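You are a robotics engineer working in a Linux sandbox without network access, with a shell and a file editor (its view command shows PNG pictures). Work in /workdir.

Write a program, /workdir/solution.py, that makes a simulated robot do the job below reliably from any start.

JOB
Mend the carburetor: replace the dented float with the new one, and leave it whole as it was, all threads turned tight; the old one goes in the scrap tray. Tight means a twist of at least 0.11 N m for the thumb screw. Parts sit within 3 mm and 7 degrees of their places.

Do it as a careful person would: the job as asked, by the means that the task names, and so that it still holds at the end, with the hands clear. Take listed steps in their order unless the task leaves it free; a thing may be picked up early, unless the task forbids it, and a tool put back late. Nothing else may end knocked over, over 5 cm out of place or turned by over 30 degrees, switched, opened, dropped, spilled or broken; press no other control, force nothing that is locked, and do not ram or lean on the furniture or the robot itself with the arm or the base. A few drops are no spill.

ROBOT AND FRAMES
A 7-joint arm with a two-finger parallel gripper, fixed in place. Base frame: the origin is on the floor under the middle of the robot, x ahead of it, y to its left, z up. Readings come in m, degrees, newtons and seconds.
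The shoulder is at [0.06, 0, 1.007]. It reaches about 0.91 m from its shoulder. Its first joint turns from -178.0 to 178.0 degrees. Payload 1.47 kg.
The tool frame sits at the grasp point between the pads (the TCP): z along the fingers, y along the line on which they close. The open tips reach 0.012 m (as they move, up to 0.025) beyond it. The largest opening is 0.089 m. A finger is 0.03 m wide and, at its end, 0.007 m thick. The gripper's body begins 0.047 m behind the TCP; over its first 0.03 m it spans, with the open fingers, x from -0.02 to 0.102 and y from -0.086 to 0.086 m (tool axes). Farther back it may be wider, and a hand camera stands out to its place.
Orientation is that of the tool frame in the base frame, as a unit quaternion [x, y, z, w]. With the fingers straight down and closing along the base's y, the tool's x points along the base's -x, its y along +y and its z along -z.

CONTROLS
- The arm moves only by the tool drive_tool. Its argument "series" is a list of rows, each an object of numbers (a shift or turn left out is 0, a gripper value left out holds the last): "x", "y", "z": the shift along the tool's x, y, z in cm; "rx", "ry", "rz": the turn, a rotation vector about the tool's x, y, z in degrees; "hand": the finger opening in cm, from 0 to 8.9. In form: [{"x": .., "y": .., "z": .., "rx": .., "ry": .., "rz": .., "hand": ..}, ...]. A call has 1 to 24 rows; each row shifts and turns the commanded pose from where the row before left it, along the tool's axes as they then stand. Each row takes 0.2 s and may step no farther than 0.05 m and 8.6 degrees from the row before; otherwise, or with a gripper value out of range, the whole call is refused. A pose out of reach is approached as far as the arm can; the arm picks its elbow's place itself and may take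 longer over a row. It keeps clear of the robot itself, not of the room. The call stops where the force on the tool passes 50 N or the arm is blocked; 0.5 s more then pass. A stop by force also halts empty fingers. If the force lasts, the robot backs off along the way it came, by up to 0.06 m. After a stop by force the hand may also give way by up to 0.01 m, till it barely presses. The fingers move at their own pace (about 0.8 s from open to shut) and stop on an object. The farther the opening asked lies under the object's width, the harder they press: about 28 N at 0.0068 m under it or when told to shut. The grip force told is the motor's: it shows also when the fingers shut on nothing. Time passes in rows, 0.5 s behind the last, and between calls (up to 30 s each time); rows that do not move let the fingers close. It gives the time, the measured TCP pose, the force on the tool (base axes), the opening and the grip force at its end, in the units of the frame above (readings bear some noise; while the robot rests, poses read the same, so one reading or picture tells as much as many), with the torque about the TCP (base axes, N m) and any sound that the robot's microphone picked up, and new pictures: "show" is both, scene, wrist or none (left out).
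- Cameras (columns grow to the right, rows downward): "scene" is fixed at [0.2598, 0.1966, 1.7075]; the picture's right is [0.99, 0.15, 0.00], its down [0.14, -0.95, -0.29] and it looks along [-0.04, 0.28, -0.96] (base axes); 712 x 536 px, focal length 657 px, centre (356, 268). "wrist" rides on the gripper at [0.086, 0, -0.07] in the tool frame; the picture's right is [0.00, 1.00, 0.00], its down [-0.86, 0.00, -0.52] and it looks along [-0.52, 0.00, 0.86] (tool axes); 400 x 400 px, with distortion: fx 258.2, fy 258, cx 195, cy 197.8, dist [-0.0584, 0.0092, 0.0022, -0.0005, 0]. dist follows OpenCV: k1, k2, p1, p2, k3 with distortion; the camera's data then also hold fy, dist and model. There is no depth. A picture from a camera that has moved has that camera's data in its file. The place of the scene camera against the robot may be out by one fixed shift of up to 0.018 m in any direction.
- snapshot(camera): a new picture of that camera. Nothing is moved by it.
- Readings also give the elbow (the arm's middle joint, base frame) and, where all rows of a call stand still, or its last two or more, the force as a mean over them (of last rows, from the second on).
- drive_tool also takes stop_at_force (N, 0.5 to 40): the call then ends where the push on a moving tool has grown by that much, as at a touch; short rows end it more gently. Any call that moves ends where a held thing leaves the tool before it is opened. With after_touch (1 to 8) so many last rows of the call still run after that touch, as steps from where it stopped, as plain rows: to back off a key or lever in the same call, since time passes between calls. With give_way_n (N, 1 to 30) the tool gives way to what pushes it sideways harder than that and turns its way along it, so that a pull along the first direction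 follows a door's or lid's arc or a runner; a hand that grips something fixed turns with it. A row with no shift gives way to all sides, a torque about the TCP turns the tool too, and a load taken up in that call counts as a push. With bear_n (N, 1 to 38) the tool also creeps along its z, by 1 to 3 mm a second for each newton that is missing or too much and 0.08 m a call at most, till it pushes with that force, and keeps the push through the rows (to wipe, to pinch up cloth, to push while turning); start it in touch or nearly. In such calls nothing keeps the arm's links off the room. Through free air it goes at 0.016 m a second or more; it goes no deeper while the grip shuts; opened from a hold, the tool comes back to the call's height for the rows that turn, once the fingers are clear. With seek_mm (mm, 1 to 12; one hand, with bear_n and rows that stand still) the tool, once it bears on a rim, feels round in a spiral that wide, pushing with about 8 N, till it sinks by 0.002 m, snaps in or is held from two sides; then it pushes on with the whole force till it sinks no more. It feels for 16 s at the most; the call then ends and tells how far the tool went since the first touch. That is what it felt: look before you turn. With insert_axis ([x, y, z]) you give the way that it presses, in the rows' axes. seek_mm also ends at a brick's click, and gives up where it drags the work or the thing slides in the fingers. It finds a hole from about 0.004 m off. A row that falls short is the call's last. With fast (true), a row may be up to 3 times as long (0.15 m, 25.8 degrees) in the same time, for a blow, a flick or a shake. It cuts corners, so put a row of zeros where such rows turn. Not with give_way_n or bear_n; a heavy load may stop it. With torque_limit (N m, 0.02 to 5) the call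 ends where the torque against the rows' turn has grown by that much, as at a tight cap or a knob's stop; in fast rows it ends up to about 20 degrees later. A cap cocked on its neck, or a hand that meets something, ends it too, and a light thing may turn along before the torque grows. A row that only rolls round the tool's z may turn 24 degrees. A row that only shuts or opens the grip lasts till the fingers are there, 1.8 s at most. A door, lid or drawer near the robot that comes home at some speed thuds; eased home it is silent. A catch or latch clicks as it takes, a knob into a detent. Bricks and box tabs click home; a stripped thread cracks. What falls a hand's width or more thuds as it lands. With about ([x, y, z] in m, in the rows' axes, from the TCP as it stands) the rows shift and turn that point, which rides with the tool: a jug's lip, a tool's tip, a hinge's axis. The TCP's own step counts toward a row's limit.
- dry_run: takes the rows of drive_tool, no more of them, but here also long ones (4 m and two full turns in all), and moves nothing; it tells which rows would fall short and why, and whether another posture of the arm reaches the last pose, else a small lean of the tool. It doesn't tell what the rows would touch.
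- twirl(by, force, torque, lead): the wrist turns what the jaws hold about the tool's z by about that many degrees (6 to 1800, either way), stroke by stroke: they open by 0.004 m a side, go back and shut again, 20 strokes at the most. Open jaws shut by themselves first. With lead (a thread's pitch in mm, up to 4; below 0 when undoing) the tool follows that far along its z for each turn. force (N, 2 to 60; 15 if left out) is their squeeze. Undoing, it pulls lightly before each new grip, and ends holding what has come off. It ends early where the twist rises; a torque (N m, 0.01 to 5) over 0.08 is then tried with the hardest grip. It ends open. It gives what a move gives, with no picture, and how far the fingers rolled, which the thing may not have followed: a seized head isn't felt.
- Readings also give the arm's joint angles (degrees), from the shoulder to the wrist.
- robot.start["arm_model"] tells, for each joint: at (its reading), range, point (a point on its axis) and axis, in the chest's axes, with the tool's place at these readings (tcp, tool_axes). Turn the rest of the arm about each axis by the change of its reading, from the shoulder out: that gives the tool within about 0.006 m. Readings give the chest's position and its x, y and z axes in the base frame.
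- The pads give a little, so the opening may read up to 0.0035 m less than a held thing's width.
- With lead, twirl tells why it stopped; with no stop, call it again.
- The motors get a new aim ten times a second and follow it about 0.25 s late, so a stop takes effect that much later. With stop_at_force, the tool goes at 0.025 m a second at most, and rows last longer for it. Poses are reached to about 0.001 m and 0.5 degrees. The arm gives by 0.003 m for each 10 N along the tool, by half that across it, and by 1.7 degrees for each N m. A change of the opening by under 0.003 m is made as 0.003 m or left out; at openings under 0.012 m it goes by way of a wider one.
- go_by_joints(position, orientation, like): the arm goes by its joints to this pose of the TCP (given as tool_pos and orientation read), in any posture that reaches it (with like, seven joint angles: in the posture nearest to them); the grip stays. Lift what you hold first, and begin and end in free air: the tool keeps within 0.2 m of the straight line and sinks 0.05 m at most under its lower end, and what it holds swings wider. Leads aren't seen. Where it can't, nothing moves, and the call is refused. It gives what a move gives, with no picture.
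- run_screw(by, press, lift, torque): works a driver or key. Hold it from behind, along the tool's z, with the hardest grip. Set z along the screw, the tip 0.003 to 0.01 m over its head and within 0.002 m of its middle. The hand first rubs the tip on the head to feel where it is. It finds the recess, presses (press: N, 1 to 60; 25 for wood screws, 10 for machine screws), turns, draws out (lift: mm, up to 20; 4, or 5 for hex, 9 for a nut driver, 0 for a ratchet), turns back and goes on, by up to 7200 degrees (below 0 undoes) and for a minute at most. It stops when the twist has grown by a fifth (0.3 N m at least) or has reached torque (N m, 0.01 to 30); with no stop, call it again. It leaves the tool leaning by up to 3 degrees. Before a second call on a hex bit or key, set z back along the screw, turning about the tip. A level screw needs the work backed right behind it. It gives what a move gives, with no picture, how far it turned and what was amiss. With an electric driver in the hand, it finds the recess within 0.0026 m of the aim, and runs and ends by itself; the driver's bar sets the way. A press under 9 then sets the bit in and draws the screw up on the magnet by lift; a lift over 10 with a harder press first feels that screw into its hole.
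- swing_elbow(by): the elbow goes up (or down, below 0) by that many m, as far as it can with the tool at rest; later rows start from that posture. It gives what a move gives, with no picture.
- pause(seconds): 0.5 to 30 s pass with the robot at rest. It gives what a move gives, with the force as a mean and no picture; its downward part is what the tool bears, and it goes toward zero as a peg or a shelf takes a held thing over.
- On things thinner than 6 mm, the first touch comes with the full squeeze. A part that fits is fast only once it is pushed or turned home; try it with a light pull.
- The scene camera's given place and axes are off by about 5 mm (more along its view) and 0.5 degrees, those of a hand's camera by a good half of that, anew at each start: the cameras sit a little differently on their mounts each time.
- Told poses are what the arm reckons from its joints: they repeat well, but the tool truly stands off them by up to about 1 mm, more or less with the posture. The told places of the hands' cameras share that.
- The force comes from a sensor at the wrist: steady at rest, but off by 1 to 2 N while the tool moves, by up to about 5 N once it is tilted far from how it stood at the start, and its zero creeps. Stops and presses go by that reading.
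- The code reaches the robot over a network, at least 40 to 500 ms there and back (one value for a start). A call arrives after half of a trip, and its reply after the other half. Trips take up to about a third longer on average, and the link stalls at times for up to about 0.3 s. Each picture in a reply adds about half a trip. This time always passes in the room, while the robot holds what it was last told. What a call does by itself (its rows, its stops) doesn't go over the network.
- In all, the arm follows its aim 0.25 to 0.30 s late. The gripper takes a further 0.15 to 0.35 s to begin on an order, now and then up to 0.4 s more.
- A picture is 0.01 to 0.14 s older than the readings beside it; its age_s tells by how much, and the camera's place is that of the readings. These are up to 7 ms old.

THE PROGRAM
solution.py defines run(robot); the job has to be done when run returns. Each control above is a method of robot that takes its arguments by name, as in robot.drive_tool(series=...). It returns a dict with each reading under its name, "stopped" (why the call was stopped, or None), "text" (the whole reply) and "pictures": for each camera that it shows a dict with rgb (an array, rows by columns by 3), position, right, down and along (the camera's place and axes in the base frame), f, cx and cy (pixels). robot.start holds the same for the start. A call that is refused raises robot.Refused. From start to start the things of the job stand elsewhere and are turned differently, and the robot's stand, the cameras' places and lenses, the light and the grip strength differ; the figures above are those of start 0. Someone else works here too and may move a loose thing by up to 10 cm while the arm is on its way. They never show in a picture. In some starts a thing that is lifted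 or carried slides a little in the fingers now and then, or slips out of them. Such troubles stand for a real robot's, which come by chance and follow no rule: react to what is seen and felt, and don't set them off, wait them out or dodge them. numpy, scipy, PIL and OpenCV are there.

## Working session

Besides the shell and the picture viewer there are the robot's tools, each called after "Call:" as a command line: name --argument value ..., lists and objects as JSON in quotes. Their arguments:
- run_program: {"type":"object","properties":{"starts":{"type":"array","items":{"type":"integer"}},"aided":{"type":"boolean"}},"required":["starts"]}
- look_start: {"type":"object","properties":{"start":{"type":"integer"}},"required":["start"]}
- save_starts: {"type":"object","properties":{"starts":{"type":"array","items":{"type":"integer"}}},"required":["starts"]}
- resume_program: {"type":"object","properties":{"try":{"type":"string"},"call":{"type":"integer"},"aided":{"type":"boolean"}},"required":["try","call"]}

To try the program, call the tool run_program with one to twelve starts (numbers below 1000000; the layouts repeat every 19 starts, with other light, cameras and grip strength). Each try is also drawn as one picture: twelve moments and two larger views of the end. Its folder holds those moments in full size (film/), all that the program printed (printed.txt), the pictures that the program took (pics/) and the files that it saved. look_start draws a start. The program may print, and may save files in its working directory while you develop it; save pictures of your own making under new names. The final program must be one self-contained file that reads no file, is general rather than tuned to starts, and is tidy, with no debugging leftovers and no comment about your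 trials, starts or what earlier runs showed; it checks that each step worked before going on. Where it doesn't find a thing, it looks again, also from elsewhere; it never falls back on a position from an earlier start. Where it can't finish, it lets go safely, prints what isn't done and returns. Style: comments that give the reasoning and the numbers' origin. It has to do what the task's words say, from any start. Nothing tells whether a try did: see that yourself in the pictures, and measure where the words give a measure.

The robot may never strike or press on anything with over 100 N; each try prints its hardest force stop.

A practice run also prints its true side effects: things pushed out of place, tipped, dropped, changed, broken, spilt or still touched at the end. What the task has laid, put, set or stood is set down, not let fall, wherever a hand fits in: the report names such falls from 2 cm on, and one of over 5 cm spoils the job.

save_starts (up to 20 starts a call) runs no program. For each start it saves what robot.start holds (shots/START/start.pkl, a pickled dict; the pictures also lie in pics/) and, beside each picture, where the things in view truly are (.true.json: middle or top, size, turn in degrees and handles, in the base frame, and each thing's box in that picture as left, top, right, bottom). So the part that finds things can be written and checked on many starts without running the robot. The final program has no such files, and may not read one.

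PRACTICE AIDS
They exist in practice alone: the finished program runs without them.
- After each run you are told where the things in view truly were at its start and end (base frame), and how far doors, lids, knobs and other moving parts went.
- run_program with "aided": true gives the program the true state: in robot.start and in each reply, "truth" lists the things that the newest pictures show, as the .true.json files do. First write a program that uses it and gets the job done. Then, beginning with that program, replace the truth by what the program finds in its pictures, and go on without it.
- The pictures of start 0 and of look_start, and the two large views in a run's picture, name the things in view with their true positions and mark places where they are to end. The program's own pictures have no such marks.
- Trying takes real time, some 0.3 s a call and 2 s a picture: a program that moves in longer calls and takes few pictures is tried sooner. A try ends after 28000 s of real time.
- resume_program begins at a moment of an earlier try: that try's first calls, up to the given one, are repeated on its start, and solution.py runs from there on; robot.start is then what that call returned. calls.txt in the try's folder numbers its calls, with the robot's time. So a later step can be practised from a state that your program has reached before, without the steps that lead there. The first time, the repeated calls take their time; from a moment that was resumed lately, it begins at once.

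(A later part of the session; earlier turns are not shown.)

View /workdir/v/m.png

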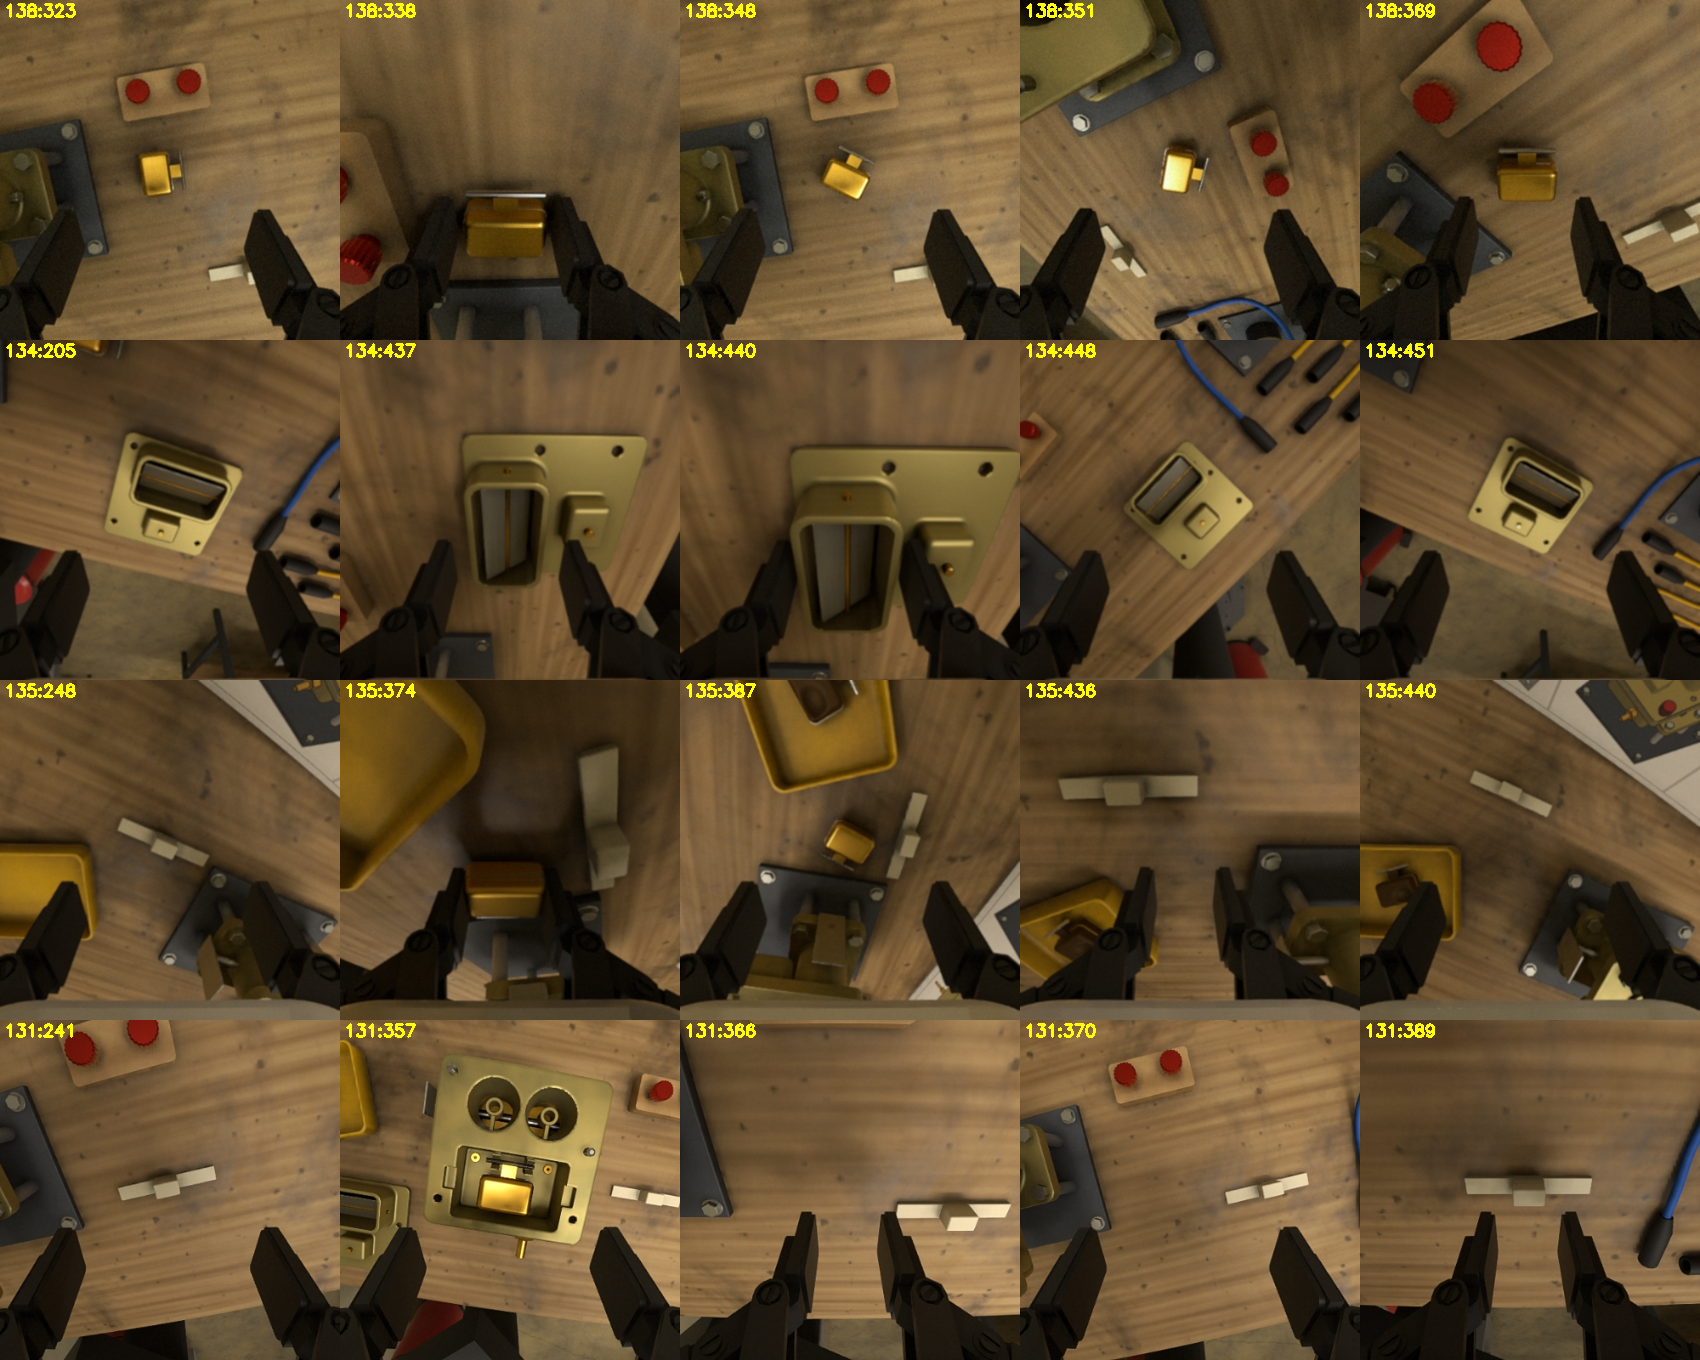

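View /workdir/v/seat.png

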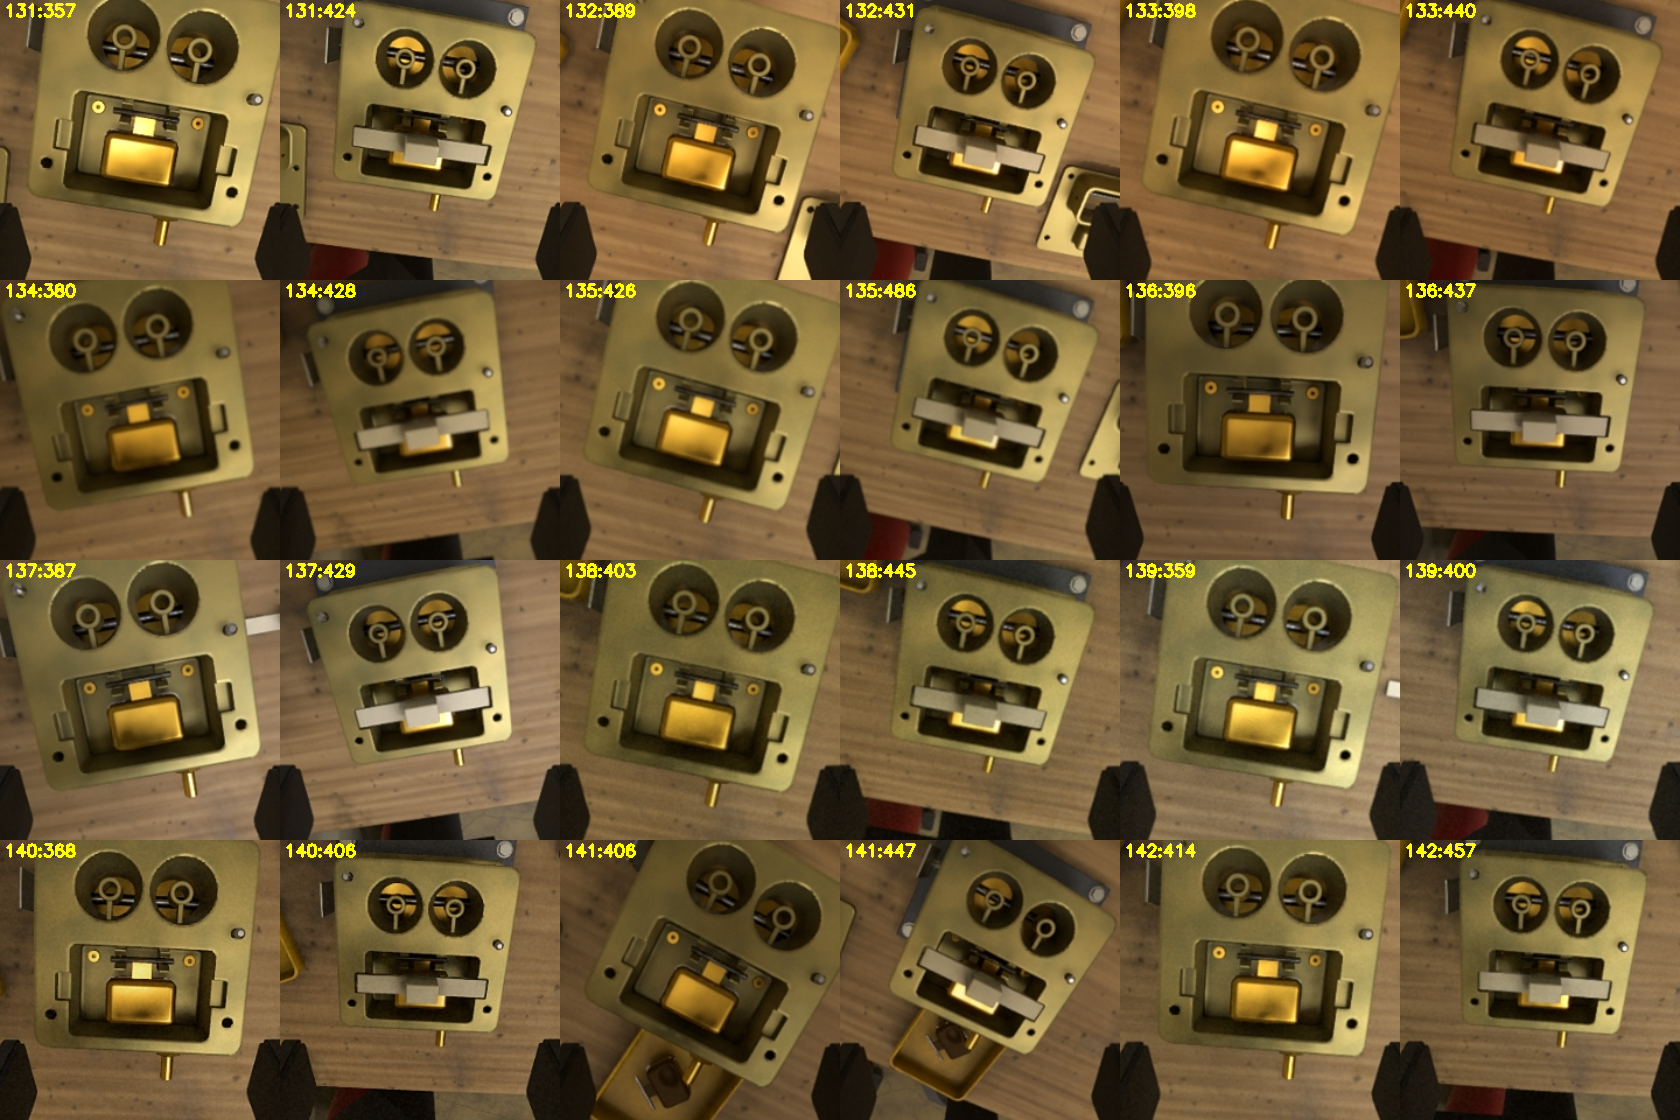

